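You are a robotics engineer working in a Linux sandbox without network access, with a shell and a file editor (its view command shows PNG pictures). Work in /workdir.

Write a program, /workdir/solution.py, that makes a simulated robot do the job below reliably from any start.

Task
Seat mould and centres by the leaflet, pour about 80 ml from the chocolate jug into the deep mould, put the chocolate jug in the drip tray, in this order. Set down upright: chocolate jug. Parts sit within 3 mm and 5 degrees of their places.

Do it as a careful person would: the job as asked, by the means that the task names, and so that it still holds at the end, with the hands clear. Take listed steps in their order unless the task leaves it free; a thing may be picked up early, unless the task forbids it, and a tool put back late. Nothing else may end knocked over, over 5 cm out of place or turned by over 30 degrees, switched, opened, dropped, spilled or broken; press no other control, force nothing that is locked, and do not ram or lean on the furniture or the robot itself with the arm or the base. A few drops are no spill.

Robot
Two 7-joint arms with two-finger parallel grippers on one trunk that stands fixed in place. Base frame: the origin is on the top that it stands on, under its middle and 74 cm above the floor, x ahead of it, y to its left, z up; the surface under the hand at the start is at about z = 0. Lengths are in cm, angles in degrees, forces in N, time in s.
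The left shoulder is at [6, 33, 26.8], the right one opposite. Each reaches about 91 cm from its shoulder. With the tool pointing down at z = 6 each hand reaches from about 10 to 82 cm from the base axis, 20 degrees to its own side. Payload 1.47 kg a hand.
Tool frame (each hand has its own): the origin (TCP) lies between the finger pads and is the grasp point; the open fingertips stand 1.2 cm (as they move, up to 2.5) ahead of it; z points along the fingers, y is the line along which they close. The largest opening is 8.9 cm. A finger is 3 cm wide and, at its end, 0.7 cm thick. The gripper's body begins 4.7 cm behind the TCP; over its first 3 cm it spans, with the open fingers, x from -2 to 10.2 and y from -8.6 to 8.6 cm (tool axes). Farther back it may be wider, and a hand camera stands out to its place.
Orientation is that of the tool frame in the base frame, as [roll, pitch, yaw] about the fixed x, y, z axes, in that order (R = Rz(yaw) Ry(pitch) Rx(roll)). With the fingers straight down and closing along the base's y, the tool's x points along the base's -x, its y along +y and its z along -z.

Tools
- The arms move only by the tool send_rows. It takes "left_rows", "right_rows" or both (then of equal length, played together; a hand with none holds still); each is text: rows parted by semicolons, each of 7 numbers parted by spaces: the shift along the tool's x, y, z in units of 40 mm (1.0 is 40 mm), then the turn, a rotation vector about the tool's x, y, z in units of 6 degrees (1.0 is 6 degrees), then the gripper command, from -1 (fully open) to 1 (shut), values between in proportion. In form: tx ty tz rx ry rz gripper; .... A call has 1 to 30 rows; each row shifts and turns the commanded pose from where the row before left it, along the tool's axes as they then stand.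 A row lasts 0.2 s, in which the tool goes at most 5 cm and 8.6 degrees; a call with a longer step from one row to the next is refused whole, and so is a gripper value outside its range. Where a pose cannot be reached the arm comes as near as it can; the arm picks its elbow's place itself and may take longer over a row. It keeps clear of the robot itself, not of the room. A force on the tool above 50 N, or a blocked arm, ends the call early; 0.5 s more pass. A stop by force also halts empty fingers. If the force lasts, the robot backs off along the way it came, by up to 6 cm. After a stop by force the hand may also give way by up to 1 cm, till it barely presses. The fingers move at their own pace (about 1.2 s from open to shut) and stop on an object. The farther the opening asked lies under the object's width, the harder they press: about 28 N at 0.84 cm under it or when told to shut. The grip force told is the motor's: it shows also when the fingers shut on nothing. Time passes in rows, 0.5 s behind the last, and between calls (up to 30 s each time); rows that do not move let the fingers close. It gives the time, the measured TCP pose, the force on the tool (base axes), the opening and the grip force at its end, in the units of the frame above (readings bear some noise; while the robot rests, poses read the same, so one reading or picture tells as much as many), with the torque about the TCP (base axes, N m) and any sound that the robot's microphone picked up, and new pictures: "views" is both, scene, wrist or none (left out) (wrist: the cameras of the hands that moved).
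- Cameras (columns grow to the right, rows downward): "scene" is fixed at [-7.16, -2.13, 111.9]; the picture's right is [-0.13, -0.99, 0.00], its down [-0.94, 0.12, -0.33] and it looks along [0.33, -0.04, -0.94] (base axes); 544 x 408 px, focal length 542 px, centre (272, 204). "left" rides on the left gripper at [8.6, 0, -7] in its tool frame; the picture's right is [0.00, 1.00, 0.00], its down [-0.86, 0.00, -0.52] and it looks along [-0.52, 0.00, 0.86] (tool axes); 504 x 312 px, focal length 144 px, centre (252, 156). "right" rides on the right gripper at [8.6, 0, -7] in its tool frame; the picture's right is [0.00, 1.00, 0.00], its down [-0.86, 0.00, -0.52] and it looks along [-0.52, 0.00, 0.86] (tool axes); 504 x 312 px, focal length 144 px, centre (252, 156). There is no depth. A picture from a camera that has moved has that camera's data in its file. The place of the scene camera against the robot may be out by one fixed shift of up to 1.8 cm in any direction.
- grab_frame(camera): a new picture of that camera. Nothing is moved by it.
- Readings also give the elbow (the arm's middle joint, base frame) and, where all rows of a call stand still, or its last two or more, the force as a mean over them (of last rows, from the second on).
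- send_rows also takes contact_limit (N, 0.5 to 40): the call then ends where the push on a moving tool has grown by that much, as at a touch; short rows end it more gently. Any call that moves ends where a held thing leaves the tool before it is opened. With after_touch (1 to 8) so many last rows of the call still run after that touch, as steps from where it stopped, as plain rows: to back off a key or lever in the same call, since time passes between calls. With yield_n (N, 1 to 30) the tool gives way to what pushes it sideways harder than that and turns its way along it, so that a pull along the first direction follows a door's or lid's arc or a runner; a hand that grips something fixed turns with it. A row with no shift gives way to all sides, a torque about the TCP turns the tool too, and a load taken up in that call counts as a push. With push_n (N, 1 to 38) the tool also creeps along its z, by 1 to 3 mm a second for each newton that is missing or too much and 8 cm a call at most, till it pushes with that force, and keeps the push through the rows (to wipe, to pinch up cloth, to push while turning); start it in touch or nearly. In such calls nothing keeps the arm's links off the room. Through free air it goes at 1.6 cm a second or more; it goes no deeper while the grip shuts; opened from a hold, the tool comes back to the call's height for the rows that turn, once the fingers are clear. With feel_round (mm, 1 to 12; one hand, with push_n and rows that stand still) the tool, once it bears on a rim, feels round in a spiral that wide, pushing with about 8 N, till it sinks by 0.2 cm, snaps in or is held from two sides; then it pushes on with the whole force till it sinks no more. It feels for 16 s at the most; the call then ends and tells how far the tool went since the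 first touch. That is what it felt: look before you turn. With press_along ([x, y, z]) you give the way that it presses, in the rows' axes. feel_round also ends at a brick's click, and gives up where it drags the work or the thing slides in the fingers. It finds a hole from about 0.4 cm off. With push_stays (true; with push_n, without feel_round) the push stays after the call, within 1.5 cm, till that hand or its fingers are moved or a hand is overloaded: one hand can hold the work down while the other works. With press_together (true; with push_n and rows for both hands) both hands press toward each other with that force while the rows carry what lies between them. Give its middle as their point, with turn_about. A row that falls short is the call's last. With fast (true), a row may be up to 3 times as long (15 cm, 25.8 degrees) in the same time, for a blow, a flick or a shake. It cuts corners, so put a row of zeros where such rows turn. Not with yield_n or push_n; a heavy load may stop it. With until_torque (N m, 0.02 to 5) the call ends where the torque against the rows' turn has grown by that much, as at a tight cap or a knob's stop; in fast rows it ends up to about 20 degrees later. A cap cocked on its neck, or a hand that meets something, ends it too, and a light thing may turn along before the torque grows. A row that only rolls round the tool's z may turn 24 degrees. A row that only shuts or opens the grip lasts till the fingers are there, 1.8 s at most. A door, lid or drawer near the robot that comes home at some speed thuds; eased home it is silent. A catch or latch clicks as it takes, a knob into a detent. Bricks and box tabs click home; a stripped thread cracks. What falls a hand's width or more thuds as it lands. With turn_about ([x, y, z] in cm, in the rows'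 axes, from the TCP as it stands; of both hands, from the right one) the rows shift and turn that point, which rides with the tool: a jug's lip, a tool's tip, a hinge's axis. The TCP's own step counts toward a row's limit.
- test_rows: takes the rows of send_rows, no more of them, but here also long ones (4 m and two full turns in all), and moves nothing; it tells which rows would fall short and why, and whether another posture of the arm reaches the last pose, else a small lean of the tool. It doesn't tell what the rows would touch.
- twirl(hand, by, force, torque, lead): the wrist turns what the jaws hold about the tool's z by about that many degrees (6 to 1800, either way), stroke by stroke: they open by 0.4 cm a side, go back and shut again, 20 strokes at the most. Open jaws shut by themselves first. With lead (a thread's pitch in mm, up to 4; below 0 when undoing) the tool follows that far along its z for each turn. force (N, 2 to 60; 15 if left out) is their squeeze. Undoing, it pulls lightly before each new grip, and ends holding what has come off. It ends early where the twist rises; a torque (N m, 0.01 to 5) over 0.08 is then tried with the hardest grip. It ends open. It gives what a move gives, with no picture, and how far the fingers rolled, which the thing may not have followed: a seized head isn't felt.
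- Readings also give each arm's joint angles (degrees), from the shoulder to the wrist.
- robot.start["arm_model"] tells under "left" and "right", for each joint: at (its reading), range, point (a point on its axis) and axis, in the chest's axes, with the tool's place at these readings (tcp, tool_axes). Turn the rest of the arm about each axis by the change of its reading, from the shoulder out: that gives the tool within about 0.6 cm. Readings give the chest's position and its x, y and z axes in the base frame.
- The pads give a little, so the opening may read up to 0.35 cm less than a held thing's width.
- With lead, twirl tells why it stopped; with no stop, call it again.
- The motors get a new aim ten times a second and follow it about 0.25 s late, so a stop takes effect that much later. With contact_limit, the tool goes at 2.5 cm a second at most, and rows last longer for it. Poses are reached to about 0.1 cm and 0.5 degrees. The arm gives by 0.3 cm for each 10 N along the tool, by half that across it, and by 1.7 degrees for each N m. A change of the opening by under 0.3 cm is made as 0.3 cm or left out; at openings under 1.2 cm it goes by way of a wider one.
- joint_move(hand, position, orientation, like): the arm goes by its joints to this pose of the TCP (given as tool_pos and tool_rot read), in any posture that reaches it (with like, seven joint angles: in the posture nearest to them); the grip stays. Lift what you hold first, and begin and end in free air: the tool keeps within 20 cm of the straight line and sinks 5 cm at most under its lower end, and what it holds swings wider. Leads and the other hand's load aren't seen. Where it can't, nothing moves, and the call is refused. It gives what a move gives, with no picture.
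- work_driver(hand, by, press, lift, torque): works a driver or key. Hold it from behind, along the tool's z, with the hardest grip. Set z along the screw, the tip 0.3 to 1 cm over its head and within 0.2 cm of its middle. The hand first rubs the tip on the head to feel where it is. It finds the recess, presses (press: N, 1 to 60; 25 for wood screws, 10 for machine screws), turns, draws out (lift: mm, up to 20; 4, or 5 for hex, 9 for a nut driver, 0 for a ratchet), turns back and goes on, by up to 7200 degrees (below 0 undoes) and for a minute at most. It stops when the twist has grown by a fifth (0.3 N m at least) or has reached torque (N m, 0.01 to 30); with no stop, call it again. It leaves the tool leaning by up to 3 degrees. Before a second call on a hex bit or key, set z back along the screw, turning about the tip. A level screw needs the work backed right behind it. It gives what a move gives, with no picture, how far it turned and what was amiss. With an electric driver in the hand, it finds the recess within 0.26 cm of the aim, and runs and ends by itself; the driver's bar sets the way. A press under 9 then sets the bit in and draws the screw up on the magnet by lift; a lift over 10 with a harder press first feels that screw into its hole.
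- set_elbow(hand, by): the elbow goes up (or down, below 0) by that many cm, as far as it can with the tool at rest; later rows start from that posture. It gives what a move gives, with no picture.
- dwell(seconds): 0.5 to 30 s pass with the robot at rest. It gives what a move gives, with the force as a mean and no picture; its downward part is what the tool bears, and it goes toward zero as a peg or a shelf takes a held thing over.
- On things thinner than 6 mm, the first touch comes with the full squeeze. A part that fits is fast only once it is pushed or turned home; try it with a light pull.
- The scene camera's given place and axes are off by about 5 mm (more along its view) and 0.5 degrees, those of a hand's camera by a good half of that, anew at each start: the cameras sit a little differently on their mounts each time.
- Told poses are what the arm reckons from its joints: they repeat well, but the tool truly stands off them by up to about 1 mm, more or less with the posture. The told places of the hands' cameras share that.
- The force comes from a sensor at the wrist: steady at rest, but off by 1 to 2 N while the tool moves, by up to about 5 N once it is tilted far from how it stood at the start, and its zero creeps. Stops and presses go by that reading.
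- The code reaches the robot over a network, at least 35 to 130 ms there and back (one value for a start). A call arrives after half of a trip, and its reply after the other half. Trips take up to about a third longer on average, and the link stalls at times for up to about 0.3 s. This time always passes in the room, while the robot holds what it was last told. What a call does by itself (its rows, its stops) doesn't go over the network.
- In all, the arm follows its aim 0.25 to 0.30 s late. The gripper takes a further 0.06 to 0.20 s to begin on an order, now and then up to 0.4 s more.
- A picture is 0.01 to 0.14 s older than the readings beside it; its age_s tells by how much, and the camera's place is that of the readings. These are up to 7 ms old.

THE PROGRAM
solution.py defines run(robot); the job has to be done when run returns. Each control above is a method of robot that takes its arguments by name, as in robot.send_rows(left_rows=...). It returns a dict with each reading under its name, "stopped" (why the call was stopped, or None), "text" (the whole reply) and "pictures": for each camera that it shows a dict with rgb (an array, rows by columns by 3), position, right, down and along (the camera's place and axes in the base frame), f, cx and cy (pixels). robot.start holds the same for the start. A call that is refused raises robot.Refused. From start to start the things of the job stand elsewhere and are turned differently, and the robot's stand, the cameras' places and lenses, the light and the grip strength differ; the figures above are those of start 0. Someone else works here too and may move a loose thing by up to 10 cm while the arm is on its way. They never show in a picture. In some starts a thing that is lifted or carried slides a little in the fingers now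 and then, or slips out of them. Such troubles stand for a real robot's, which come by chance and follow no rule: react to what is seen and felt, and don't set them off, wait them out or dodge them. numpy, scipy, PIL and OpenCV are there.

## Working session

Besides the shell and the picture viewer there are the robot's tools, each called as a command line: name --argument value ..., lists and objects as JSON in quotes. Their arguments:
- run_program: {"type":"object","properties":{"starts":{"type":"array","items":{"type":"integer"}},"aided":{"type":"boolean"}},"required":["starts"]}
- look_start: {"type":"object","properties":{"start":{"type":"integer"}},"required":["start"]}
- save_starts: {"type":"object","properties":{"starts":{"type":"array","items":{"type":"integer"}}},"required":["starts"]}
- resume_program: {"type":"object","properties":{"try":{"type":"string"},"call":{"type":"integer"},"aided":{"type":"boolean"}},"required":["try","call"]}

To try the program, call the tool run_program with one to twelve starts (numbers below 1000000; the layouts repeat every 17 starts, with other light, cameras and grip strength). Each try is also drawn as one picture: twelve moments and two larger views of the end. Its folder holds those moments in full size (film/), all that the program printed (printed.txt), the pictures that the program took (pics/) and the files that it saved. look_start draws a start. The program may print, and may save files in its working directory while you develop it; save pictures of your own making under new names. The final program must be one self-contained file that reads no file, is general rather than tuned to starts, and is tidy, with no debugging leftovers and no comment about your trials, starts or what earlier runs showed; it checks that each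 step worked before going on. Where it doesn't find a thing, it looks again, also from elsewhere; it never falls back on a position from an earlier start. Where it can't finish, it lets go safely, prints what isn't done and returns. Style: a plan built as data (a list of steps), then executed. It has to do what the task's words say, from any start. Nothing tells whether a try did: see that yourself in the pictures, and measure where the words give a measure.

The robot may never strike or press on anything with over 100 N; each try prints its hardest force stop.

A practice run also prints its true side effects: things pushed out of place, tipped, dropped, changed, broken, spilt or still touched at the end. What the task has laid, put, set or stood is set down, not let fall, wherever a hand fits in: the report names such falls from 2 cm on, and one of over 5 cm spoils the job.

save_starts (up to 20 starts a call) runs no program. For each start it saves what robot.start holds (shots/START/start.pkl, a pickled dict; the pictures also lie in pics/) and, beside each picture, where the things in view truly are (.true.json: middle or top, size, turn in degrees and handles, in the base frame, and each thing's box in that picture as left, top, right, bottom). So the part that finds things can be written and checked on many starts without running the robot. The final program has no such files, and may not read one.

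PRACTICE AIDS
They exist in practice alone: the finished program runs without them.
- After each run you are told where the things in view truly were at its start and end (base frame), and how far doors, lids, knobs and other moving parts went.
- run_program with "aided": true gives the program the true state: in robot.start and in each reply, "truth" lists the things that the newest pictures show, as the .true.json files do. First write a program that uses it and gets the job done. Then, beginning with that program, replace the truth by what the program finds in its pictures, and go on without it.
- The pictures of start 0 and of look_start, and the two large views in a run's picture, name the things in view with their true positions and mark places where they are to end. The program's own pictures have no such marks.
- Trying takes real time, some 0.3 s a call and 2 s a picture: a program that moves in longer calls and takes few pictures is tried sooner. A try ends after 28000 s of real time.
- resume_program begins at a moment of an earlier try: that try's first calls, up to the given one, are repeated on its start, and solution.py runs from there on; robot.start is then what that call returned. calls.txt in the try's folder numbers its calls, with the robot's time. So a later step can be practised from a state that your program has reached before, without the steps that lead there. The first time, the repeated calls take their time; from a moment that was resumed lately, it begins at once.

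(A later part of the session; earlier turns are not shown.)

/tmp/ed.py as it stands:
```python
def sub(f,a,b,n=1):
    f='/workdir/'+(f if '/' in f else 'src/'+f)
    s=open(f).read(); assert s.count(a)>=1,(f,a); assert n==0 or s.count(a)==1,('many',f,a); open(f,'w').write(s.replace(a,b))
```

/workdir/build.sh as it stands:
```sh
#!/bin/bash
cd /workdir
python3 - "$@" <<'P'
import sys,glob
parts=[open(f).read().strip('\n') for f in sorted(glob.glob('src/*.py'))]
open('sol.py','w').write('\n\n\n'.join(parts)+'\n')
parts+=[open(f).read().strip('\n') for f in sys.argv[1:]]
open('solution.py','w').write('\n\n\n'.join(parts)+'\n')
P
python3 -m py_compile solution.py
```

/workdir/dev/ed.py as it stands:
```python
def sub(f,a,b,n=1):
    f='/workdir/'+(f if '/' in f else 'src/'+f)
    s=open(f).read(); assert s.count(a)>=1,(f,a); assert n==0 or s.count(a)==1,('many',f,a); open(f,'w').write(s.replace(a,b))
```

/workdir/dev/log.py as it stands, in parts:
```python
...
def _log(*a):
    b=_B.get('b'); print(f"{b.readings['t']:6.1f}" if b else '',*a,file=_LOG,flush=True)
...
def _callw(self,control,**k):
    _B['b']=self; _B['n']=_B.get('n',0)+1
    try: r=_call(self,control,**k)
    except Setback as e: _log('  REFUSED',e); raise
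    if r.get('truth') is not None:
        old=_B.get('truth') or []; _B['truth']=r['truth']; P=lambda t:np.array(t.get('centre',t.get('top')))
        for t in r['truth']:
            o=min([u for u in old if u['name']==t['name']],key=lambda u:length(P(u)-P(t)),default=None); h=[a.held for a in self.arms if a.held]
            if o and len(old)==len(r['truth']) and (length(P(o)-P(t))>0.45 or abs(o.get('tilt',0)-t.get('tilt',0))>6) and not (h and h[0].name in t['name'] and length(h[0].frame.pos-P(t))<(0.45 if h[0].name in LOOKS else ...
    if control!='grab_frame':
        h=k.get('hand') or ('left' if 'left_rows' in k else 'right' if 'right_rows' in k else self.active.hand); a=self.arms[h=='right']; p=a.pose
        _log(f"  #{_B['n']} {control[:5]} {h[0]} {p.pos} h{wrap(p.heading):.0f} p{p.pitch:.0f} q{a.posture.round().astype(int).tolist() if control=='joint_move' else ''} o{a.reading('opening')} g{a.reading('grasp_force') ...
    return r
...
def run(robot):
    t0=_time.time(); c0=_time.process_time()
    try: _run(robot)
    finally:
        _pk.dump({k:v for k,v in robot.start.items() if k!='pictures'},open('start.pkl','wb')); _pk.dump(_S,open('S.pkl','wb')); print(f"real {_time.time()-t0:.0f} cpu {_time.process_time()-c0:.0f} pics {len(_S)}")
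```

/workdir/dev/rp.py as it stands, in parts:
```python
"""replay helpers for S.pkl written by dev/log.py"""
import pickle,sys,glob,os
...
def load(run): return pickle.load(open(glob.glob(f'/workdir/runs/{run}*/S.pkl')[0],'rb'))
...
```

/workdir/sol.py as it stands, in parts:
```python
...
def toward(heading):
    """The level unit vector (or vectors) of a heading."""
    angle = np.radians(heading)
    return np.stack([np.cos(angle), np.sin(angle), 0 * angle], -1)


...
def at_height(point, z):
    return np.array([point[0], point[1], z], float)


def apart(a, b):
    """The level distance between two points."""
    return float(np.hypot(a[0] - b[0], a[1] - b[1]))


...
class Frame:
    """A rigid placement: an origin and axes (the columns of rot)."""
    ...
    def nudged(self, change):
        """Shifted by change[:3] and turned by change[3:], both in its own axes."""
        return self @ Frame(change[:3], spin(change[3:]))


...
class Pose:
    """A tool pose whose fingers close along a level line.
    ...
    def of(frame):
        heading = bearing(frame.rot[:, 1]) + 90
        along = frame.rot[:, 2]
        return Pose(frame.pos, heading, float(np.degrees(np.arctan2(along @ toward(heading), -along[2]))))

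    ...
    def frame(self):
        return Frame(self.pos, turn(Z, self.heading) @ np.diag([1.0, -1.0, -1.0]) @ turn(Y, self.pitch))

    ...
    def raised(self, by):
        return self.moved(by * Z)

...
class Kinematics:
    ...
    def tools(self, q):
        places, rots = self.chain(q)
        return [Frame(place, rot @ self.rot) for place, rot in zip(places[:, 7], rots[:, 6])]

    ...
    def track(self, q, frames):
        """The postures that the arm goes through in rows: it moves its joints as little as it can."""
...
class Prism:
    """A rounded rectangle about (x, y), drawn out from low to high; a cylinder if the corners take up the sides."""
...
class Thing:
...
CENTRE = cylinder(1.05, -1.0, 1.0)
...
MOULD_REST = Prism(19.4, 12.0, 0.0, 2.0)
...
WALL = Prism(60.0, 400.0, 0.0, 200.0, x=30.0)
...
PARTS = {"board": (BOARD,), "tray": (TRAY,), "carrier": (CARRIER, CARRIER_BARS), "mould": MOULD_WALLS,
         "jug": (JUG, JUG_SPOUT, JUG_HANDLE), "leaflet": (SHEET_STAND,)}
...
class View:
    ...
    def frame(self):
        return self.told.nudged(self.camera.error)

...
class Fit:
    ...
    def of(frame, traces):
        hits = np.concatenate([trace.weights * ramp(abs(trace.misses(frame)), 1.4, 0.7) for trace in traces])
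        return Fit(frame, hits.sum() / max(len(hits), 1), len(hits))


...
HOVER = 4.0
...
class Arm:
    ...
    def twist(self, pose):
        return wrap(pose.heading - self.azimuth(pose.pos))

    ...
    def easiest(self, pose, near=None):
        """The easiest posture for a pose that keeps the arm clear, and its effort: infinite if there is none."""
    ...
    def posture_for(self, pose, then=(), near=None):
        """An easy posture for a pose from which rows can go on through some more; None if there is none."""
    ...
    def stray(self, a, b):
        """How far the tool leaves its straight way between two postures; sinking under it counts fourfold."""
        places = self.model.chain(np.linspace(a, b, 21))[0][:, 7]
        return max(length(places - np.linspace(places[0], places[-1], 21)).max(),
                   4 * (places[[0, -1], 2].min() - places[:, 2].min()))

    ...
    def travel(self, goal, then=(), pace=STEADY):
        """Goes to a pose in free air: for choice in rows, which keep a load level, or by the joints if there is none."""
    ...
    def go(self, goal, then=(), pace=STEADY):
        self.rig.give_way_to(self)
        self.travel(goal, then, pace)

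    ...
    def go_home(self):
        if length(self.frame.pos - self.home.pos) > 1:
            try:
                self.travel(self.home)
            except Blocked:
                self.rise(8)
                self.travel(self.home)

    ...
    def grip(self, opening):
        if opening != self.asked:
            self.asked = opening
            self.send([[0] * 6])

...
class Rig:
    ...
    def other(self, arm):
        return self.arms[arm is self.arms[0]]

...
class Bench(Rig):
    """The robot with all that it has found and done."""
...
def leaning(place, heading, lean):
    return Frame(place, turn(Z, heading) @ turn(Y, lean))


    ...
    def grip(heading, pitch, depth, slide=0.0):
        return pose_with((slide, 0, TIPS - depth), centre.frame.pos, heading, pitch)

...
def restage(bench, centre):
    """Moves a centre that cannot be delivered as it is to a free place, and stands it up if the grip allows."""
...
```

View /tmp/m.png

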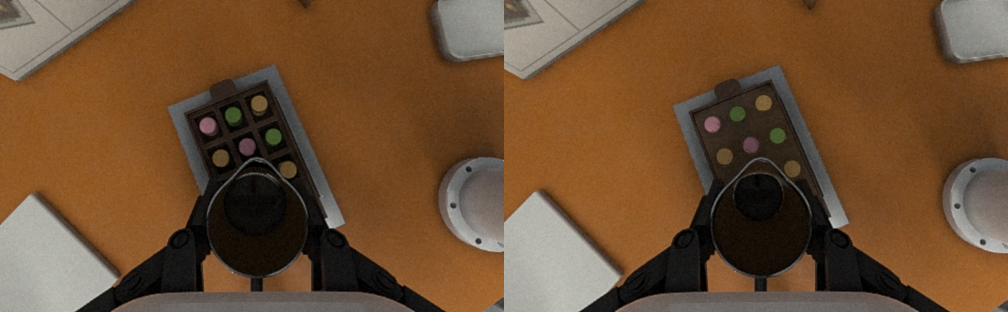

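run_program --starts '[206,207,209,212]' --aided true

```text
start 206: the program ran to its end; ended at 799 s after 474 calls; force stops 0; side effects: none; picture: runs/027_start206/film.png
truly, at the start (base frame, cm): steel carrier middle [27.9, 4.9, 0.7], turned 144.0 degrees; deep mould middle [50.8, -27.2, 3.0], turned -107.0 degrees; marshmallow centre middle [29.2, 44.5, 1.0], turned 80.0 degrees; biscuit centre middle [40.4, 42.3, 1.8], turned -88.0 degrees; marzipan centre middle [48.3, 45.6, 1.8], turned 91.0 degrees; biscuit centre middle [40.5, 37.1, 1.8], turned -88.0 degrees; marzipan centre middle [54.4, 42.8, 1.0], turned 17.0 degrees; marshmallow centre middle [29.6, 35.8, 1.0], turned 91.0 degrees; marshmallow centre middle [34.6, 30.2, 1.8], turned 37.0 degrees; marzipan centre middle [51.7, 30.6, 1.0], turned -95.0 degrees; biscuit centre middle [40.7, 31.9, 1.8], turned -88.0 degrees; marzipan centre middle [50.8, 9.7, 1.0], turned -22.0 degrees; biscuit centre middle [43.1, 24.6, 1.8], turned 169.0 degrees; marshmallow centre middle [35.2, 24.2, 1.8], turned -171.0 degrees; chocolate jug middle [21.4, -17.0, 4.3], turned 179.0 degrees; drip tray top [29.9, -35.8, 0.4], turned -54.0 degrees
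truly, at the end (base frame, cm): steel carrier middle [27.9, 4.9, 0.7], turned 144.0 degrees; deep mould middle [28.0, 4.8, 1.5], turned -35.0 degrees; marshmallow centre middle [35.6, 3.7, 1.9], turned -23.0 degrees; biscuit centre middle [24.4, 11.8, 1.9], turned -163.0 degrees; marzipan centre middle [22.3, 8.8, 1.9], turned 16.0 degrees; biscuit centre middle [31.9, 6.4, 1.9], turned -149.0 degrees; marzipan centre middle [28.2, 9.0, 1.9], turned -43.0 degrees; marshmallow centre middle [26.2, 6.2, 1.9], turned 36.0 degrees; marshmallow centre middle [29.9, 3.5, 1.9], turned 23.0 degrees; marzipan centre middle [33.6, 0.9, 1.9], turned -178.0 degrees; biscuit centre middle [24.1, 3.3, 1.9], turned -149.0 degrees; marzipan centre middle [27.8, 0.5, 1.9], turned -51.0 degrees; biscuit centre middle [31.6, -2.0, 1.9], turned 124.0 degrees; marshmallow centre middle [20.4, 5.8, 1.9], turned -156.0 degrees; chocolate jug middle [21.4, -17.0, 4.3], turned 179.0 degrees; drip tray top [29.9, -35.8, 0.4], turned -54.0 degrees
seat a marshmallow centre in row 1, place 4: the marshmallow centre is not where it should be between the fingers
pour 80 ml into the mould: joint_move was refused: it found no way there; nothing moved
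pour 80 ml into the mould: joint_move was refused: it found no way there; nothing moved
pour 80 ml into the mould: joint_move was refused: it found no way there; nothing moved
pour 80 ml into the mould: joint_move was refused: it found no way there; nothing moved
pour 80 ml into the mould: joint_move was refused: it found no way there; nothing moved
pour 80 ml into the mould: joint_move was refused: it found no way there; nothing moved
Not done: pour 80 ml into the mould; stand the jug in the drip tray
real 812 cpu 67 pics 123

start 207: the program ran to its end; ended at 180 s after 130 calls; force stops 0; side effects: none; picture: runs/027_start207/film.png
truly, at the start (base frame, cm): steel carrier middle [29.5, -1.2, 0.7], turned 95.0 degrees; deep mould middle [42.9, -31.8, 3.0], turned -84.0 degrees; marshmallow centre middle [22.4, 43.6, 1.0], turned -81.0 degrees; biscuit centre middle [29.3, 48.5, 1.0], turned -31.0 degrees; marzipan centre middle [58.1, 39.6, 1.0], turned 114.0 degrees; biscuit centre middle [26.7, 33.9, 1.8], turned 52.0 degrees; marzipan centre middle [36.0, 27.3, 1.8], turned -127.0 degrees; marshmallow centre middle [19.2, 30.2, 1.0], turned 86.0 degrees; marshmallow centre middle [18.2, 24.3, 1.0], turned 85.0 degrees; marzipan centre middle [36.3, 23.2, 1.8], turned -49.0 degrees; biscuit centre middle [31.1, 22.9, 1.8], turned 176.0 degrees; marzipan centre middle [42.3, 23.9, 1.0], turned -27.0 degrees; biscuit centre middle [28.0, 16.4, 1.8], turned 167.0 degrees; marshmallow centre middle [18.5, 19.2, 1.0], turned 85.0 degrees; chocolate jug middle [22.5, -25.3, 4.3], turned 140.0 degrees; drip tray top [28.4, -43.8, 0.4], turned -91.0 degrees
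truly, at the end (base frame, cm): steel carrier middle [29.5, -1.2, 0.7], turned 95.0 degrees; deep mould middle [29.5, -1.2, 1.5], turned -85.0 degrees; marshmallow centre middle [22.4, 43.6, 1.0], turned -81.0 degrees; biscuit centre middle [29.3, 48.5, 1.0], turned -31.0 degrees; marzipan centre middle [58.1, 39.6, 1.0], turned 114.0 degrees; biscuit centre middle [26.7, 33.9, 1.8], turned 52.0 degrees; marzipan centre middle [36.0, 27.3, 1.8], turned -127.0 degrees; marshmallow centre middle [19.2, 30.2, 1.0], turned 86.0 degrees; marshmallow centre middle [18.2, 24.3, 1.0], turned 85.0 degrees; marzipan centre middle [36.3, 23.2, 1.8], turned -49.0 degrees; biscuit centre middle [31.1, 22.9, 1.8], turned 176.0 degrees; marzipan centre middle [42.3, 23.9, 1.0], turned -27.0 degrees; biscuit centre middle [28.0, 16.4, 1.8], turned 167.0 degrees; marshmallow centre middle [18.5, 19.2, 1.0], turned 85.0 degrees; chocolate jug middle [22.5, -25.3, 4.3], turned 140.0 degrees; drip tray top [28.4, -43.8, 0.4], turned -91.0 degrees
seat a marshmallow centre in row 1, place 4: joint_move was refused: it found no way there; nothing moved
seat a marshmallow centre in row 1, place 4: joint_move was refused: it found no way there; nothing moved
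seat a marshmallow centre in row 1, place 4: joint_move was refused: it found no way there; nothing moved
seat a marshmallow centre in row 1, place 4: joint_move was refused: it found no way there; nothing moved
seat a marshmallow centre in row 1, place 4: joint_move was refused: it found no way there; nothing moved
seat a marshmallow centre in row 1, place 4: joint_move was refused: it found no way there; nothing moved
seat a marshmallow centre in row 1, place 4: joint_move was refused: it found no way there; nothing moved
seat a marshmallow centre in row 1, place 4: joint_move was refused: it found no way there; nothing moved
Not done: seat a marshmallow centre in row 1, place 4; seat a marshmallow centre in row 2, place 2; seat a marshmallow centre in row 2, place 3; seat a marshmallow centre in row 3, place 1; seat a biscuit centre in row 1, place 1; seat a biscuit centre in row 1, place 3; seat a biscuit centre in row 3, place 2; seat a biscuit centre in row 3, place 4; seat a marzipan centre in row 1, place 2; seat a marzipan centre in row 2, place 1; seat a marzipan centre in row 2, place 4; seat a marzipan centre in row 3, place 3; check that all centres are seated; pour 80 ml into the mould; stand the jug in the drip tray
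real 172 cpu 30 pics 45

start 209: the program ran to its end; ended at 561 s after 346 calls; force stops 0; side effects: none; picture: runs/027_start209/film.png
truly, at the start (base frame, cm): steel carrier middle [48.0, -14.9, 0.7], turned -15.0 degrees; deep mould middle [71.7, 12.5, 3.0], turned -1.0 degrees; marshmallow centre middle [11.2, 12.2, 1.0], turned -32.0 degrees; biscuit centre middle [19.0, 12.5, 1.0], turned -99.0 degrees; marzipan centre middle [1.0, 9.1, 1.0], turned 63.0 degrees; biscuit centre middle [16.9, -2.0, 1.8], turned -2.0 degrees; marzipan centre middle [19.6, 3.6, 1.8], turned 24.0 degrees; marshmallow centre middle [16.7, -7.2, 1.8], turned -2.0 degrees; marshmallow centre middle [23.3, -9.6, 1.8], turned -55.0 degrees; marzipan centre middle [31.8, 9.6, 1.0], turned -4.0 degrees; biscuit centre middle [22.1, -2.1, 1.8], turned -2.0 degrees; marzipan centre middle [26.1, 4.6, 1.8], turned 164.0 degrees; biscuit centre middle [26.6, -4.6, 1.8], turned -106.0 degrees; marshmallow centre middle [28.1, -10.7, 1.8], turned 136.0 degrees; chocolate jug middle [67.4, -2.4, 4.3], turned -94.0 degrees; drip tray top [87.8, -7.9, 0.4], turned 17.0 degrees
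truly, at the end (base frame, cm): steel carrier middle [48.0, -14.9, 0.7], turned -15.0 degrees; deep mould middle [48.1, -14.9, 1.5], turned -14.0 degrees; marshmallow centre middle [40.6, -16.7, 1.9], turned -78.0 degrees; biscuit centre middle [53.8, -19.9, 1.9], turned -158.0 degrees; marzipan centre middle [1.0, 9.1, 1.0], turned 63.0 degrees; biscuit centre middle [45.0, -17.9, 1.9], turned 13.0 degrees; marzipan centre middle [54.7, -16.6, 1.9], turned -21.0 degrees; marshmallow centre middle [50.3, -15.6, 1.9], turned 27.0 degrees; marshmallow centre middle [45.8, -14.4, 1.9], turned -40.0 degrees; marzipan centre middle [46.8, -10.9, 1.9], turned -33.0 degrees; biscuit centre middle [51.1, -12.0, 1.9], turned 13.0 degrees; marzipan centre middle [41.4, -13.3, 1.9], turned 164.0 degrees; biscuit centre middle [42.3, -9.8, 1.9], turned -91.0 degrees; marshmallow centre middle [55.5, -13.2, 1.9], turned 122.0 degrees; chocolate jug middle [67.4, -2.4, 4.3], turned -94.0 degrees; drip tray top [87.8, -7.9, 0.4], turned 17.0 degrees
seat a marshmallow centre in row 3, place 1: joint_move was refused: it found no way there; nothing moved
seat a marzipan centre in row 3, place 3: the right arm finds no clear way to [1. 9. 8.]
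seat a marzipan centre in row 3, place 3: the right arm finds no clear way to [1. 9. 8.]
seat a marzipan centre in row 3, place 3: the right arm finds no clear way to [1. 9. 8.]
seat a marzipan centre in row 3, place 3: the right arm finds no clear way to [1. 9. 8.]
seat a marzipan centre in row 3, place 3: the right arm finds no clear way to [1. 9. 8.]
seat a marzipan centre in row 3, place 3: the right arm finds no clear way to [1. 9. 8.]
seat a marzipan centre in row 3, place 3: the right arm finds no clear way to [1. 9. 8.]
seat a marzipan centre in row 3, place 3: the right arm finds no clear way to [1. 9. 8.]
Not done: seat a marzipan centre in row 3, place 3; check that all centres are seated; pour 80 ml into the mould; stand the jug in the drip tray
real 534 cpu 47 pics 91

start 212: the program ran to its end; ended at 1040 s after 574 calls; force stops 0; side effects: none; picture: runs/027_start212/film.png
truly, at the start (base frame, cm): steel carrier middle [50.8, -1.1, 0.7], turned -110.0 degrees; deep mould middle [79.9, 11.4, 3.0], turned -5.0 degrees; marshmallow centre middle [8.8, -3.0, 1.3], turned -146.0 degrees; biscuit centre middle [7.2, 13.6, 1.0], turned 143.0 degrees; marzipan centre middle [13.0, 17.8, 1.0], turned 89.0 degrees; biscuit centre middle [17.1, 4.4, 1.8], turned -28.0 degrees; marzipan centre middle [24.2, 25.0, 1.0], turned 109.0 degrees; marshmallow centre middle [17.5, -12.7, 1.0], turned 77.0 degrees; marshmallow centre middle [23.6, -0.2, 1.8], turned 0.0 degrees; marzipan centre middle [21.4, 17.2, 1.0], turned -101.0 degrees; biscuit centre middle [21.0, 4.7, 1.8], turned -86.0 degrees; marzipan centre middle [28.9, 7.8, 1.8], turned 46.0 degrees; biscuit centre middle [33.8, 9.9, 1.0], turned 33.0 degrees; marshmallow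 centre middle [29.1, -10.7, 1.0], turned 99.0 degrees; chocolate jug middle [70.6, -6.1, 4.3], turned 108.0 degrees; drip tray top [90.9, -11.1, 0.4], turned 29.0 degrees
truly, at the end (base frame, cm): steel carrier middle [50.8, -1.1, 0.7], turned -110.0 degrees; deep mould middle [50.8, -1.0, 1.5], turned -111.0 degrees; marshmallow centre middle [51.8, -8.7, 1.9], turned 173.0 degrees; biscuit centre middle [56.6, 4.2, 1.9], turned 108.0 degrees; marzipan centre middle [55.0, -0.2, 1.9], turned 58.0 degrees; biscuit centre middle [53.4, -4.4, 1.9], turned -73.0 degrees; marzipan centre middle [53.3, 5.4, 1.9], turned 80.0 degrees; marshmallow centre middle [51.6, 1.2, 1.9], turned 121.0 degrees; marshmallow centre middle [50.0, -3.1, 1.9], turned 30.0 degrees; marzipan centre middle [48.5, -7.4, 1.9], turned -147.0 degrees; biscuit centre middle [48.3, 2.4, 1.9], turned -116.0 degrees; marzipan centre middle [46.8, -1.9, 1.9], turned 15.0 degrees; biscuit centre middle [45.2, -6.2, 1.9], turned 18.0 degrees; marshmallow centre middle [49.9, 6.7, 1.9], turned 129.0 degrees; chocolate jug middle [61.0, -15.7, 4.3], turned -161.0 degrees; drip tray top [90.9, -11.1, 0.4], turned 29.0 degrees
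seat a marzipan centre in row 3, place 3: joint_move was refused: it found no way there; nothing moved
seat a marzipan centre in row 3, place 3: joint_move was refused: it found no way there; nothing moved
pour 80 ml into the mould: the left arm did not get through: stopped in row 11 (left hand): the held thing left the tool; the commanded pose is now the measured one
pour 80 ml into the mould: the right arm did not get through: it fell short
poured about 91 ml
stand the jug in the drip tray: the tray is not where it was
stand the jug in the drip tray: the jug is not where it was
stand the jug in the drip tray: the jug is not where it was
stand the jug in the drip tray: the jug is not where it was
stand the jug in the drip tray: the jug is not where it was
stand the jug in the drip tray: the jug is not where it was
Not done: stand the jug in the drip tray
real 1461 cpu 76 pics 159
```

```bash
cd /workdir; for r in runs/027_*; do echo == $r; grep "SETBACK\|TRUTH" $r/log.txt | cut -c1-170 | uniq -c -f1 | head -30; grep -B3 -m3 REFUSED $r/log.txt | cut -c1-200; grep -i "refus" $r/calls.txt | head -3 | cut -c1-400; done
```

```text
== runs/027_start206
      1   19.6     TRUTH marzipan centre [48.3 45.6  1.8] 0 -> [54.4 42.8  1. ] 0
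      1   51.1     TRUTH marzipan centre [48.3 45.6  1.8] 0 -> [51.7 30.6  1. ] 90
      2   59.9     TRUTH marzipan centre [48.3 45.6  1.8] 0 -> [54.4 42.8  1. ] 0
      1  112.6     TRUTH marzipan centre [48.3 45.6  1.8] 0 -> [51.7 30.6  1. ] 90
      1  165.9 SETBACK the marshmallow centre is not where it should be between the fingers
      1  267.3     TRUTH marshmallow centre [51.   3.1  1.3] 14 -> [50.9  2.8  1. ] 0
      1  576.8     TRUTH marzipan centre [54.2 21.   1.3] 24 -> [53.7 21.2  1. ] 0
      6  729.1 SETBACK joint_move was refused: it found no way there; nothing moved
 114.1   #63 joint l [39.66  9.41  9.98] h113 p31 q[85, 33, -51, 110, 12, 79, 138] o8.87 g0.0 F[-0.1, 0.0, -0.3]   
 117.6   #64 joint l [43.96 33.4  47.42] h-0 p25 q[6, -34, -5, 116, -2, 73, 2] o8.87 g0.0 F[0.2, -0.2, -0.3]   
 118.8   #65 joint l [48.05 33.02 37.01] h-0 p10 q[6, -19, -5, 116, -2, 73, 2] o8.87 g0.1 F[0.3, 0.2, 0.2]   
 118.8   REFUSED joint_move was refused: it found no way there; nothing moved
--
 222.4   #134 joint r [27.56 28.07  9.57] h71 p10 q[69, 36, 1, 93, -1, 42, 1] o2.68 g0.1 F[0.2, 0.2, -0.6]   
 222.4   #135 look 40 observe<study<_studyw
 222.4     fit standing centre [40] s0.65/24 [29.64 35.73  1.  ] y0.0 t0.0 moved[-0.01  0.03  0.  ] true [29.6 35.8  1. ] y91.0 t90 d[ 0.04 -0.07]
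 222.4   REFUSED joint_move was refused: it found no way there; nothing moved
--
 724.7   #435 send_ l [ 20.27 -10.59  15.42] h-72 p10 q o8.87 g0.1 F[-0.1, -0.3, -0.6]   grip<grip_jug<take_jug
 726.0   #436 joint l [ 20.83 -11.83  27.64] h-72 p25 q[66, -18, 6, 136, 1, 36, -1] o8.87 g0.0 F[-0.3, 0.2, -0.7]   
 729.1   #437 joint l [ 23.61 -18.59  27.65] h-1 p40 q[69, 2, 14, 117, -49, 54, 115] o8.87 g0.1 F[0.4, 0.2, -0.5]   
 729.1   REFUSED joint_move was refused: it found no way there; nothing moved
== runs/027_start207
      8  101.3 SETBACK joint_move was refused: it found no way there; nothing moved
  97.1     studied marshmallow [18.56 19.18  1.  ] tilt 90 axis -7 true [18.5 19.2  1. ] y85.0 t90 d[ 0.06 -0.02] 11
 100.1   #61 send_ r [17.8   9.79  5.66] h86 p30 q o3.4 g0.1 F[0.0, 0.2, -0.6]   grip<pick_centre<restage
 101.3   #62 joint r [20.54 12.92 16.73] h85 p43 q[46, -4, 18, 155, -29, -16, 8] o3.4 g0.1 F[0.5, 0.2, 0.4]   
 101.3   REFUSED joint_move was refused: it found no way there; nothing moved
--
 109.2   #71 look 26 observe<study<_studyw
 109.2     studied marshmallow [18.45 19.17  1.  ] tilt 90 axis 175 true [18.5 19.2  1. ] y85.0 t90 d[-0.05 -0.03] 11
 113.3   #72 joint r [17.69  9.79 23.04] h85 p30 q[80, -22, -6, 150, 8, 23, -19] o3.4 g0.0 F[0.4, 0.2, -0.8]   
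 113.3   REFUSED joint_move was refused: it found no way there; nothing moved
--
 120.9     studied marshmallow [18.45 19.16  1.  ] tilt 90 axis 175 true [18.5 19.2  1. ] y85.0 t90 d[-0.05 -0.04] 11
 124.4   #82 send_ r [17.5   9.78  5.63] h84 p30 q o2.68 g0.0 F[-0.2, 0.4, -0.4]   grip<pick_centre<restage
 126.3   #83 joint r [17.5   9.73 14.98] h84 p30 q[89, -11, -13, 156, 19, 6, -27] o2.68 g0.1 F[-0.1, 0.1, -0.4]   
 126.3   REFUSED joint_move was refused: it found no way there; nothing moved
== runs/027_start209
      1  244.6 SETBACK joint_move was refused: it found no way there; nothing moved
      8  517.5 SETBACK the right arm finds no clear way to [1. 9. 8.]
 241.1     studied marshmallow [11.19 12.25  1.  ] tilt 0 axis 0 true [11.2 12.2  1. ] y-32.0 t0 d[-0.01  0.05] 12
 243.3   #144 send_ r [13.54  4.55  9.59] h103 p10 q o3.36 g0.2 F[-0.2, 0.4, 0.0]   grip<pick_centre<deliver
 244.6   #145 joint r [14.69  7.51 19.99] h102 p23 q[69, -23, 9, 153, 12, 26, -36] o3.36 g0.1 F[-0.3, 0.0, -0.1]   
 244.6   REFUSED joint_move was refused: it found no way there; nothing moved
== runs/027_start212
      1  250.7     TRUTH marshmallow centre [12.1 -9.2  1.2] 11 -> [12.1 -9.4  1. ] 0
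      2  547.3 SETBACK joint_move was refused: it found no way there; nothing moved
      1  628.3 SETBACK the left arm did not get through: stopped in row 11 (left hand): the held thing left the tool; the commanded pose is now the measured one
      1  765.9 SETBACK the right arm did not get through: it fell short
      1  901.7 SETBACK the tray is not where it was
      5  934.2 SETBACK the jug is not where it was
 545.3     fit standing centre [87] s1.00/24 [12.97 17.97  1.  ] y0.0 t0.0 moved[-0.02  0.01  0.  ] true [13.  17.8  1. ] y89.0 t0 d[-0.03  0.17]
 545.3     studied marzipan [12.97 17.97  1.  ] tilt 0 axis 0 true [13.  17.8  1. ] y89.0 t0 d[-0.03  0.17] 12
 547.3   #331 send_ r [12.44 10.89  9.64] h82 p10 q o3.4 g0.1 F[0.1, 0.0, 0.5]   grip<pick_centre<deliver
 547.3   REFUSED joint_move was refused: it found no way there; nothing moved
--
 548.4   #334 look 88 observe<study<_studyw
 548.4     fit standing centre [88] s1.00/24 [12.96 17.97  1.  ] y0.0 t0.0 moved[-0.01  0.01  0.  ] true [13.  17.8  1. ] y89.0 t0 d[-0.04  0.17]
 548.4     studied marzipan [12.96 17.97  1.  ] tilt 0 axis 0 true [13.  17.8  1. ] y89.0 t0 d[-0.04  0.17] 12
 548.4   REFUSED joint_move was refused: it found no way there; nothing moved
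```

```bash
cd /workdir; sed -n '60,70p' runs/027_start207/calls.txt | cut -c1-300; ls runs/027_start207; grep -n "" runs/027_start207/log.txt | sed -n '70,125p' | cut -c1-200
```

```text
60 97.2 s grab_frame
61 100.1 s send_rows
62 101.3 s joint_move
63 103.2 s joint_move
64 103.2 s grab_frame
65 105.3 s joint_move
66 105.4 s grab_frame
67 106.7 s joint_move
68 108.1 s joint_move
69 109.2 s joint_move
70 109.3 s grab_frame
S.pkl
calls.txt
film
film.png
log.txt
pics
printed.txt
solution.py
start.pkl
70:  91.1     mould_is_seated True
71:  91.1 STEP seat a marshmallow centre in row 1, place 4 (call 54)
72:  93.1   #55 joint r [17.08 12.17  9.62] h76 p10 q[70, 6, 6, 137, -1, 27, 1] o5.6 g0.0 F[-0.2, 0.0, -0.1]   
73:  93.1   #56 look 21 observe<study<_studyw
74:  93.1     fit standing centre [21] s0.62/24 [18.51 19.21  1.  ] y0.0 t0.0 moved[-0.02  0.03  0.  ] true [18.5 19.2  1. ] y85.0 t90 d[0.01 0.01]
75:  95.4   #57 joint r [16.2  10.02  5.68] h76 p30 q[76, 10, 2, 157, 6, -17, -3] o5.6 g0.1 F[-0.2, 0.1, -0.5]   
76:  95.4   #58 look 22 observe<study<_studyw
77:  97.1   #59 joint r [17.79  9.8   5.66] h85 p30 q[48, 11, 16, 155, -28, -16, 7] o5.6 g0.2 F[-0.3, 0.0, -0.6]   
78:  97.1   #60 look 23 observe<study<_studyw
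79:  97.1     studied marshmallow [18.56 19.18  1.  ] tilt 90 axis -7 true [18.5 19.2  1. ] y85.0 t90 d[ 0.06 -0.02] 11
80: 100.1   #61 send_ r [17.8   9.79  5.66] h86 p30 q o3.4 g0.1 F[0.0, 0.2, -0.6]   grip<pick_centre<restage
81: 101.3   #62 joint r [20.54 12.92 16.73] h85 p43 q[46, -4, 18, 155, -29, -16, 8] o3.4 g0.1 F[0.5, 0.2, 0.4]   
82: 101.3   REFUSED joint_move was refused: it found no way there; nothing moved
83: 101.3 SETBACK joint_move was refused: it found no way there; nothing moved
84: 103.2   #64 joint r [16.81 12.16  9.58] h76 p10 q[72, 6, 5, 138, -1, 26, 1] o3.4 g0.1 F[0.0, -0.1, -0.2]   
85: 103.2   #65 look 24 observe<study<_studyw
86: 103.2     fit standing centre [24] s0.61/24 [18.49 19.18  1.  ] y0.0 t0.0 moved[-0.01  0.02  0.  ] true [18.5 19.2  1. ] y85.0 t90 d[-0.01 -0.02]
87: 105.3   #66 joint r [16.08 10.06  5.62] h75 p30 q[85, 10, -8, 158, -1, -17, 3] o3.4 g0.1 F[-0.1, 0.3, -0.6]   
88: 105.3   #67 look 25 observe<study<_studyw
89: 106.7   #68 joint r [16.45 14.01 17.69] h76 p45 q[84, -6, -8, 157, -3, -17, 5] o3.4 g0.1 F[-0.3, 0.2, -0.8]   
90: 108.1   #69 joint r [20.16 13.04 17.08] h84 p43 q[54, -4, 10, 155, -32, -16, 11] o3.4 g0.1 F[-0.5, 0.0, -0.8]   
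91: 109.2   #70 joint r [17.64  9.76  5.63] h85 p30 q[53, 11, 11, 155, -34, -16, 13] o3.4 g0.0 F[-0.3, 0.3, -0.7]   
92: 109.2   #71 look 26 observe<study<_studyw
93: 109.2     studied marshmallow [18.45 19.17  1.  ] tilt 90 axis 175 true [18.5 19.2  1. ] y85.0 t90 d[-0.05 -0.03] 11
94: 113.3   #72 joint r [17.69  9.79 23.04] h85 p30 q[80, -22, -6, 150, 8, 23, -19] o3.4 g0.0 F[0.4, 0.2, -0.8]   
95: 113.3   REFUSED joint_move was refused: it found no way there; nothing moved
96: 113.3 SETBACK joint_move was refused: it found no way there; nothing moved
97: 114.8   #74 joint r [16.77 12.1   9.6 ] h76 p10 q[76, 6, 0, 138, -1, 27, 1] o3.4 g0.0 F[-0.2, 0.0, -0.1]   
98: 114.8   #75 look 27 observe<study<_studyw
99: 114.8     fit standing centre [27] s0.60/24 [18.49 19.18  1.  ] y0.0 t0.0 moved[0.02 0.02 0.  ] true [18.5 19.2  1. ] y85.0 t90 d[-0.01 -0.02]
100: 117.0   #76 joint r [15.92 10.07  5.66] h75 p30 q[85, 10, -6, 158, 4, -17, 0] o3.4 g0.1 F[-0.1, 0.3, -0.5]   
101: 117.0   #77 look 28 observe<study<_studyw
102: 118.3   #78 joint r [16.3  13.97 17.79] h75 p45 q[85, -6, -6, 158, 2, -17, 2] o3.4 g0.1 F[-0.2, 0.1, -0.7]   
103: 119.8   #79 joint r [19.96 13.04 17.1 ] h84 p43 q[54, -4, 11, 156, -28, -16, 9] o3.4 g0.1 F[-1.0, 0.8, -0.5]   
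104: 120.9   #80 joint r [17.5   9.72  5.57] h84 p30 q[53, 11, 13, 156, -27, -16, 8] o3.4 g0.1 F[0.3, 0.2, -0.9]   
105: 120.9   #81 look 29 observe<study<_studyw
106: 120.9     studied marshmallow [18.45 19.16  1.  ] tilt 90 axis 175 true [18.5 19.2  1. ] y85.0 t90 d[-0.05 -0.04] 11
107: 124.4   #82 send_ r [17.5   9.78  5.63] h84 p30 q o2.68 g0.0 F[-0.2, 0.4, -0.4]   grip<pick_centre<restage
108: 126.3   #83 joint r [17.5   9.73 14.98] h84 p30 q[89, -11, -13, 156, 19, 6, -27] o2.68 g0.1 F[-0.1, 0.1, -0.4]   
109: 126.3   REFUSED joint_move was refused: it found no way there; nothing moved
110: 126.3 SETBACK joint_move was refused: it found no way there; nothing moved
111: 127.9   #85 joint r [16.71 12.11  9.58] h77 p10 q[75, 5, 2, 138, 0, 26, 0] o2.68 g0.0 F[-0.2, 0.1, 0.0]   
112: 127.9   #86 look 30 observe<study<_studyw
113: 127.9     fit standing centre [30] s0.59/24 [18.5  19.18  1.  ] y0.0 t0.0 moved[0.02 0.02 0.  ] true [18.5 19.2  1. ] y85.0 t90 d[ 0.   -0.02]
114: 129.9   #87 joint r [16.03 10.03  5.67] h75 p30 q[83, 9, -5, 158, 2, -17, 2] o2.68 g0.1 F[0.0, 0.1, -0.4]   
115: 129.9   #88 look 31 observe<study<_studyw
116: 131.7   #89 joint r [17.69  9.78  5.71] h85 p30 q[55, 11, 9, 155, -32, -17, 12] o2.68 g0.0 F[-0.1, 0.3, -0.2]   
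117: 131.7   #90 look 32 observe<study<_studyw
118: 131.7     studied marshmallow [18.54 19.15  1.  ] tilt 90 axis -7 true [18.5 19.2  1. ] y85.0 t90 d[ 0.04 -0.05] 11
119: 134.7   #91 send_ r [17.64  9.74  5.68] h85 p30 q o3.4 g0.2 F[-0.3, 0.4, -0.3]   grip<pick_centre<restage
120: 135.9   #92 joint r [19.98 13.02 17.19] h84 p43 q[55, -4, 10, 155, -31, -17, 11] o3.4 g0.1 F[-0.7, 0.1, -0.8]   
121: 135.9   REFUSED joint_move was refused: it found no way there; nothing moved
122: 135.9 SETBACK joint_move was refused: it found no way there; nothing moved
123: 137.8   #94 joint r [16.81 12.11  9.61] h76 p10 q[74, 5, 2, 138, 0, 26, 0] o3.4 g0.1 F[0.1, 0.1, -0.1]   
124: 137.8   #95 look 33 observe<study<_studyw
125: 137.8     fit standing centre [33] s0.60/24 [18.51 19.19  1.  ] y0.0 t0.0 moved[-0.01  0.03  0.  ] true [18.5 19.2  1. ] y85.0 t90 d[ 0.01 -0.01]
```

```bash
cd /workdir; cat >> dev/rp.py <<'E'
class Sim:
    """kinematic stand-in for the robot: prints what is asked"""
    class Refused(Exception): pass
    def __init__(s,run):
        s.start=pickle.load(open(glob.glob(f'/workdir/runs/{run}*/start.pkl')[0],'rb')); s.quiet=False
    def put(s,arm,q):
        f=arm.model.tools(np.array(q,float)[None])[0]; h=arm.hand
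        r={f'{h}_tool_pos':f.pos,f'{h}_tool_rot':Rotation.from_matrix(f.rot).as_euler('xyz',degrees=True),f'{h}_joint angles':np.array(q,float),'stopped':None}
        s.b.readings.update(r); return r
    def joint_move(s,hand,position,orientation,like):
        a=s.b.arms[hand=='right']; p=Pose.of(a.model.tools(np.array(like)[None])[0])
        if not s.quiet: print(' joint',hand,np.round(like).astype(int),p.pos,f'h{p.heading:.0f} p{p.pitch:.0f} stray {a.stray(a.posture,np.array(like)):.1f}')
        return s.put(a,like)
    def send_rows(s,left_rows=None,right_rows=None,**k):
        a=s.b.arms[left_rows is None]; f=a.frame; fs=[]
        for r in (left_rows or right_rows).split(';'):
            v=np.array(r.split(),float); f=f.nudged(np.r_[v[:3]*4,v[3:6]*6]); fs.append(f)
        q=a.model.track(a.posture,fs)[-1]; p=Pose.of(f)
        if not s.quiet: print(' rows',a.hand,len(fs),q.round().astype(int),p.pos,f'h{p.heading:.0f} p{p.pitch:.0f}')
        return s.put(a,q)
    def dwell(s,seconds): return {}
def world(run,i):
    """bench as it stood at view i of a run, the other arm at home"""
    s=load(run)[i]; r=Sim(run); b=r.b=Bench(r)
    for name,pos,rot in s['things']: b.things.append(Thing(name,Frame(pos,rot),PARTS.get(name,(MOULD_REST,) if name=='rest' else (CENTRE,))))
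    b.fixtures+=[Thing('wall',Frame(*w),(WALL,)) for w in s['walls']]
    b.table=Thing('table',Frame(*s['top'][:2]),(Prism(*s['top'][2:],-1.,0.),))
    for a in b.arms:
        if a.hand==s['hand']: r.put(a,s['q']); b.active=a; a.asked=s['opening']
        else: r.put(a,a.easiest(a.home)[0])
    return b,b.active,s
E
./py - <<'E'
from rp import *
import sol
def stop(bench,arm,centre,grip):
    arm.asked=3.4; print(arm.hand,grip); arm.go(grip.raised(HOVER),[grip]); raise KeyError
sol.pick_centre=stop
for i in (23,26,29):
    b,a,s=world('027_start207',i)
    c=min(b.centres,key=lambda c:apart(c.frame.pos,(18.5,19.2))); c.frame=leaning(np.array([18.5,19.2,1]),175,90)
    try: restage(b,c)
    except KeyError: pass
E
```

```text
right Pose(pos=array([17.9 , 19.25,  2.99]), heading=175.0, pitch=0)
 joint right [ 48  -4  16 155 -28 -16   7] [20.51 12.88 16.69] h85 p43 stray 0.4
 joint right [ 68  10  10 112  -6  43 -94] [19.14 22.34 21.37] h176 p-5 stray 3.4
 joint right [ 68  25  10 112  -6  43 -94] [17.9  19.25  6.99] h175 p0 stray 0.5
right Pose(pos=array([17.9 , 19.25,  2.99]), heading=175.0, pitch=0)
 joint right [ 53  -4  11 155 -34 -16  13] [20.11 12.99 17.02] h84 p43 stray 0.4
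 joint right [ 68  10  10 112  -6  43 -94] [19.17 22.33 21.35] h176 p-5 stray 4.1
 joint right [ 68  25  10 112  -6  43 -94] [17.9  19.25  6.99] h175 p-0 stray 0.5
right Pose(pos=array([17.9 , 19.25,  2.99]), heading=175.0, pitch=0)
 joint right [ 53  -4  13 156 -27 -16   8] [19.96 12.98 16.9 ] h84 p43 stray 0.4
 joint right [ 68  10  10 112  -6  43 -94] [19.14 22.34 21.37] h176 p-5 stray 3.4
 joint right [ 68  25  10 112  -6  43 -94] [17.9  19.25  6.99] h175 p0 stray 0.5
```

```bash
cd /workdir; ./py - <<'E'
from ed import sub
sub('dev/log.py',"except Setback as e: _log('  REFUSED',e); raise","except Setback as e: _log('  REFUSED',str(e)[:60],k.get('hand'),np.round(k.get('like',0)).tolist(),np.round(k.get('position',0),1)); raise")
E
cat > dev/probe.py <<'E'
import pickle as _pk
np.set_printoptions(suppress=True,precision=1,linewidth=200)
def run(robot):
    b=Bench(robot)
    for a in b.arms: a.go_home()
    out=[]
    for a in b.arms[1:]:
      base=at_height(b.other(a).model.shoulder,0); own=at_height(a.model.shoulder,0)
      for name,target,dirs in (('other',base,(0,-45,-80)),('trunk',np.array([0.,0,0]),(0,-45,)),):
        for d in dirs:
          for z in (4,20):
            for hd,pitch in ((180,0),(90,0),(0,35)):
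                poses=[Pose(at_height(target+r*toward(d),z),d+hd,pitch) for r in np.linspace(36,6,21)]
                if abs(a.twist(poses[-1]))>150: poses=[replace(p,heading=d-hd) for p in poses]
                q=a.posture_for(poses[0],poses[1:8])
                if q is None: print(name,d,z,hd,'no posture'); continue
                try: a.travel(poses[0],poses[1:8])
                except Setback as e: print(name,d,z,hd,e); continue
                rows=a.rows(poses[1:]); text="; ".join(" ".join(f"{v:.5f}" for v in (*r,-1)) for r in rows)
                r=robot.test_rows(**{f'{a.hand}_rows':text})
                out.append((name,d,z,hd,a.hand,[(p.pos,p.heading,p.pitch) for p in poses],a.posture,r['text']))
                if len(out)<4: print(name,d,z,hd,r['text'][:400])
    _pk.dump(out,open('probe.pkl','wb')); _pk.dump({k:v for k,v in robot.start.items() if k!='pictures'},open('start.pkl','wb'))
E
./py - <<'E'
from rp import *
s=load('027_start207')[23]
for t in s['things']: print(t[0],t[1])
E
```

```text
leaflet [49.5  7.   0. ]
carrier [29.52 -1.21  0.  ]
board [29.19 27.27  0.  ]
tray [ 28.  -43.5   0. ]
mould [29.52 -1.13  0.55]
jug [ 23.5 -27.    0. ]
rest [ 42.5 -32.    0. ]
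marzipan [42.4 23.7  1. ]
marzipan [36.12 27.38  1.8 ]
marzipan [36.45 23.28  1.8 ]
marzipan [58.29 39.17  1.  ]
marshmallow [18.45 24.34  1.  ]
marshmallow [18.53 19.18  1.  ]
marshmallow [19.62 30.03  1.  ]
marshmallow [22.75 43.25  1.  ]
marshmallow [-6.73  0.94  1.  ]
biscuit [28.02 16.6   1.8 ]
biscuit [31.8  23.14  1.8 ]
```

```bash
cd /workdir; sed -i 's/for z in (4,20)/for z in (13,24)/' dev/probe.py; ./build.sh dev/probe.py
```

```text
(no output)
```

run_program --starts '[207]' --aided true

```text
start 207: the program ran to its end; ended at 95 s after 53 calls; force stops 0; side effects: none; picture: runs/028_start207/film.png
truly, at the start (base frame, cm): steel carrier middle [29.5, -1.2, 0.7], turned 95.0 degrees; deep mould middle [42.9, -31.8, 3.0], turned -84.0 degrees; marshmallow centre middle [22.4, 43.6, 1.0], turned -81.0 degrees; biscuit centre middle [29.3, 48.5, 1.0], turned -31.0 degrees; marzipan centre middle [58.1, 39.6, 1.0], turned 114.0 degrees; biscuit centre middle [26.7, 33.9, 1.8], turned 52.0 degrees; marzipan centre middle [36.0, 27.3, 1.8], turned -127.0 degrees; marshmallow centre middle [19.2, 30.2, 1.0], turned 86.0 degrees; marshmallow centre middle [18.2, 24.3, 1.0], turned 85.0 degrees; marzipan centre middle [36.3, 23.2, 1.8], turned -49.0 degrees; biscuit centre middle [31.1, 22.9, 1.8], turned 176.0 degrees; marzipan centre middle [42.3, 23.9, 1.0], turned -27.0 degrees; biscuit centre middle [28.0, 16.4, 1.8], turned 167.0 degrees; marshmallow centre middle [18.5, 19.2, 1.0], turned 85.0 degrees; chocolate jug middle [22.5, -25.3, 4.3], turned 140.0 degrees; drip tray top [28.4, -43.8, 0.4], turned -91.0 degrees
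truly, at the end (base frame, cm): steel carrier middle [29.5, -1.2, 0.7], turned 95.0 degrees; deep mould middle [42.9, -31.8, 3.0], turned -84.0 degrees; marshmallow centre middle [22.4, 43.6, 1.0], turned -81.0 degrees; biscuit centre middle [29.3, 48.5, 1.0], turned -31.0 degrees; marzipan centre middle [58.1, 39.6, 1.0], turned 114.0 degrees; biscuit centre middle [26.7, 33.9, 1.8], turned 52.0 degrees; marzipan centre middle [36.0, 27.3, 1.8], turned -127.0 degrees; marshmallow centre middle [19.2, 30.2, 1.0], turned 86.0 degrees; marshmallow centre middle [18.2, 24.3, 1.0], turned 85.0 degrees; marzipan centre middle [36.3, 23.2, 1.8], turned -49.0 degrees; biscuit centre middle [31.1, 22.9, 1.8], turned 176.0 degrees; marzipan centre middle [42.3, 23.9, 1.0], turned -27.0 degrees; biscuit centre middle [28.0, 16.4, 1.8], turned 167.0 degrees; marshmallow centre middle [18.5, 19.2, 1.0], turned 85.0 degrees; chocolate jug middle [22.5, -25.3, 4.3], turned 140.0 degrees; drip tray top [28.4, -43.8, 0.4], turned -91.0 degrees
other 0 13 180 no posture
other 0 13 90 no posture
other 0 13 0 right hand would fall short: row 10, 11, 12, 13, 14, 15, 16, 17, 18, 19, 20 (row 10: the arm would meet the other arm; short by 1.5 cm and 0.0 degrees; no clear posture reaches the last pose from here)
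other 0 24 180 no posture
other 0 24 90 no posture
other 0 24 0 right hand would fall short: row 12, 13, 14, 15, 16, 17, 18, 19, 20 (row 12: the arm would meet the other arm; short by 1.5 cm and 0.0 degrees; no clear posture reaches the last pose from here)
other -45 13 180 right hand would fall short: row 13, 14, 15, 16, 17, 18, 19, 20 (row 13: the arm would meet the other arm; short by 0.8 cm and 0.0 degrees; no clear posture reaches the last pose from here)
other -80 13 0 the right arm finds no clear way to [12. -2. 13.]
trunk -45 13 0 no posture
```

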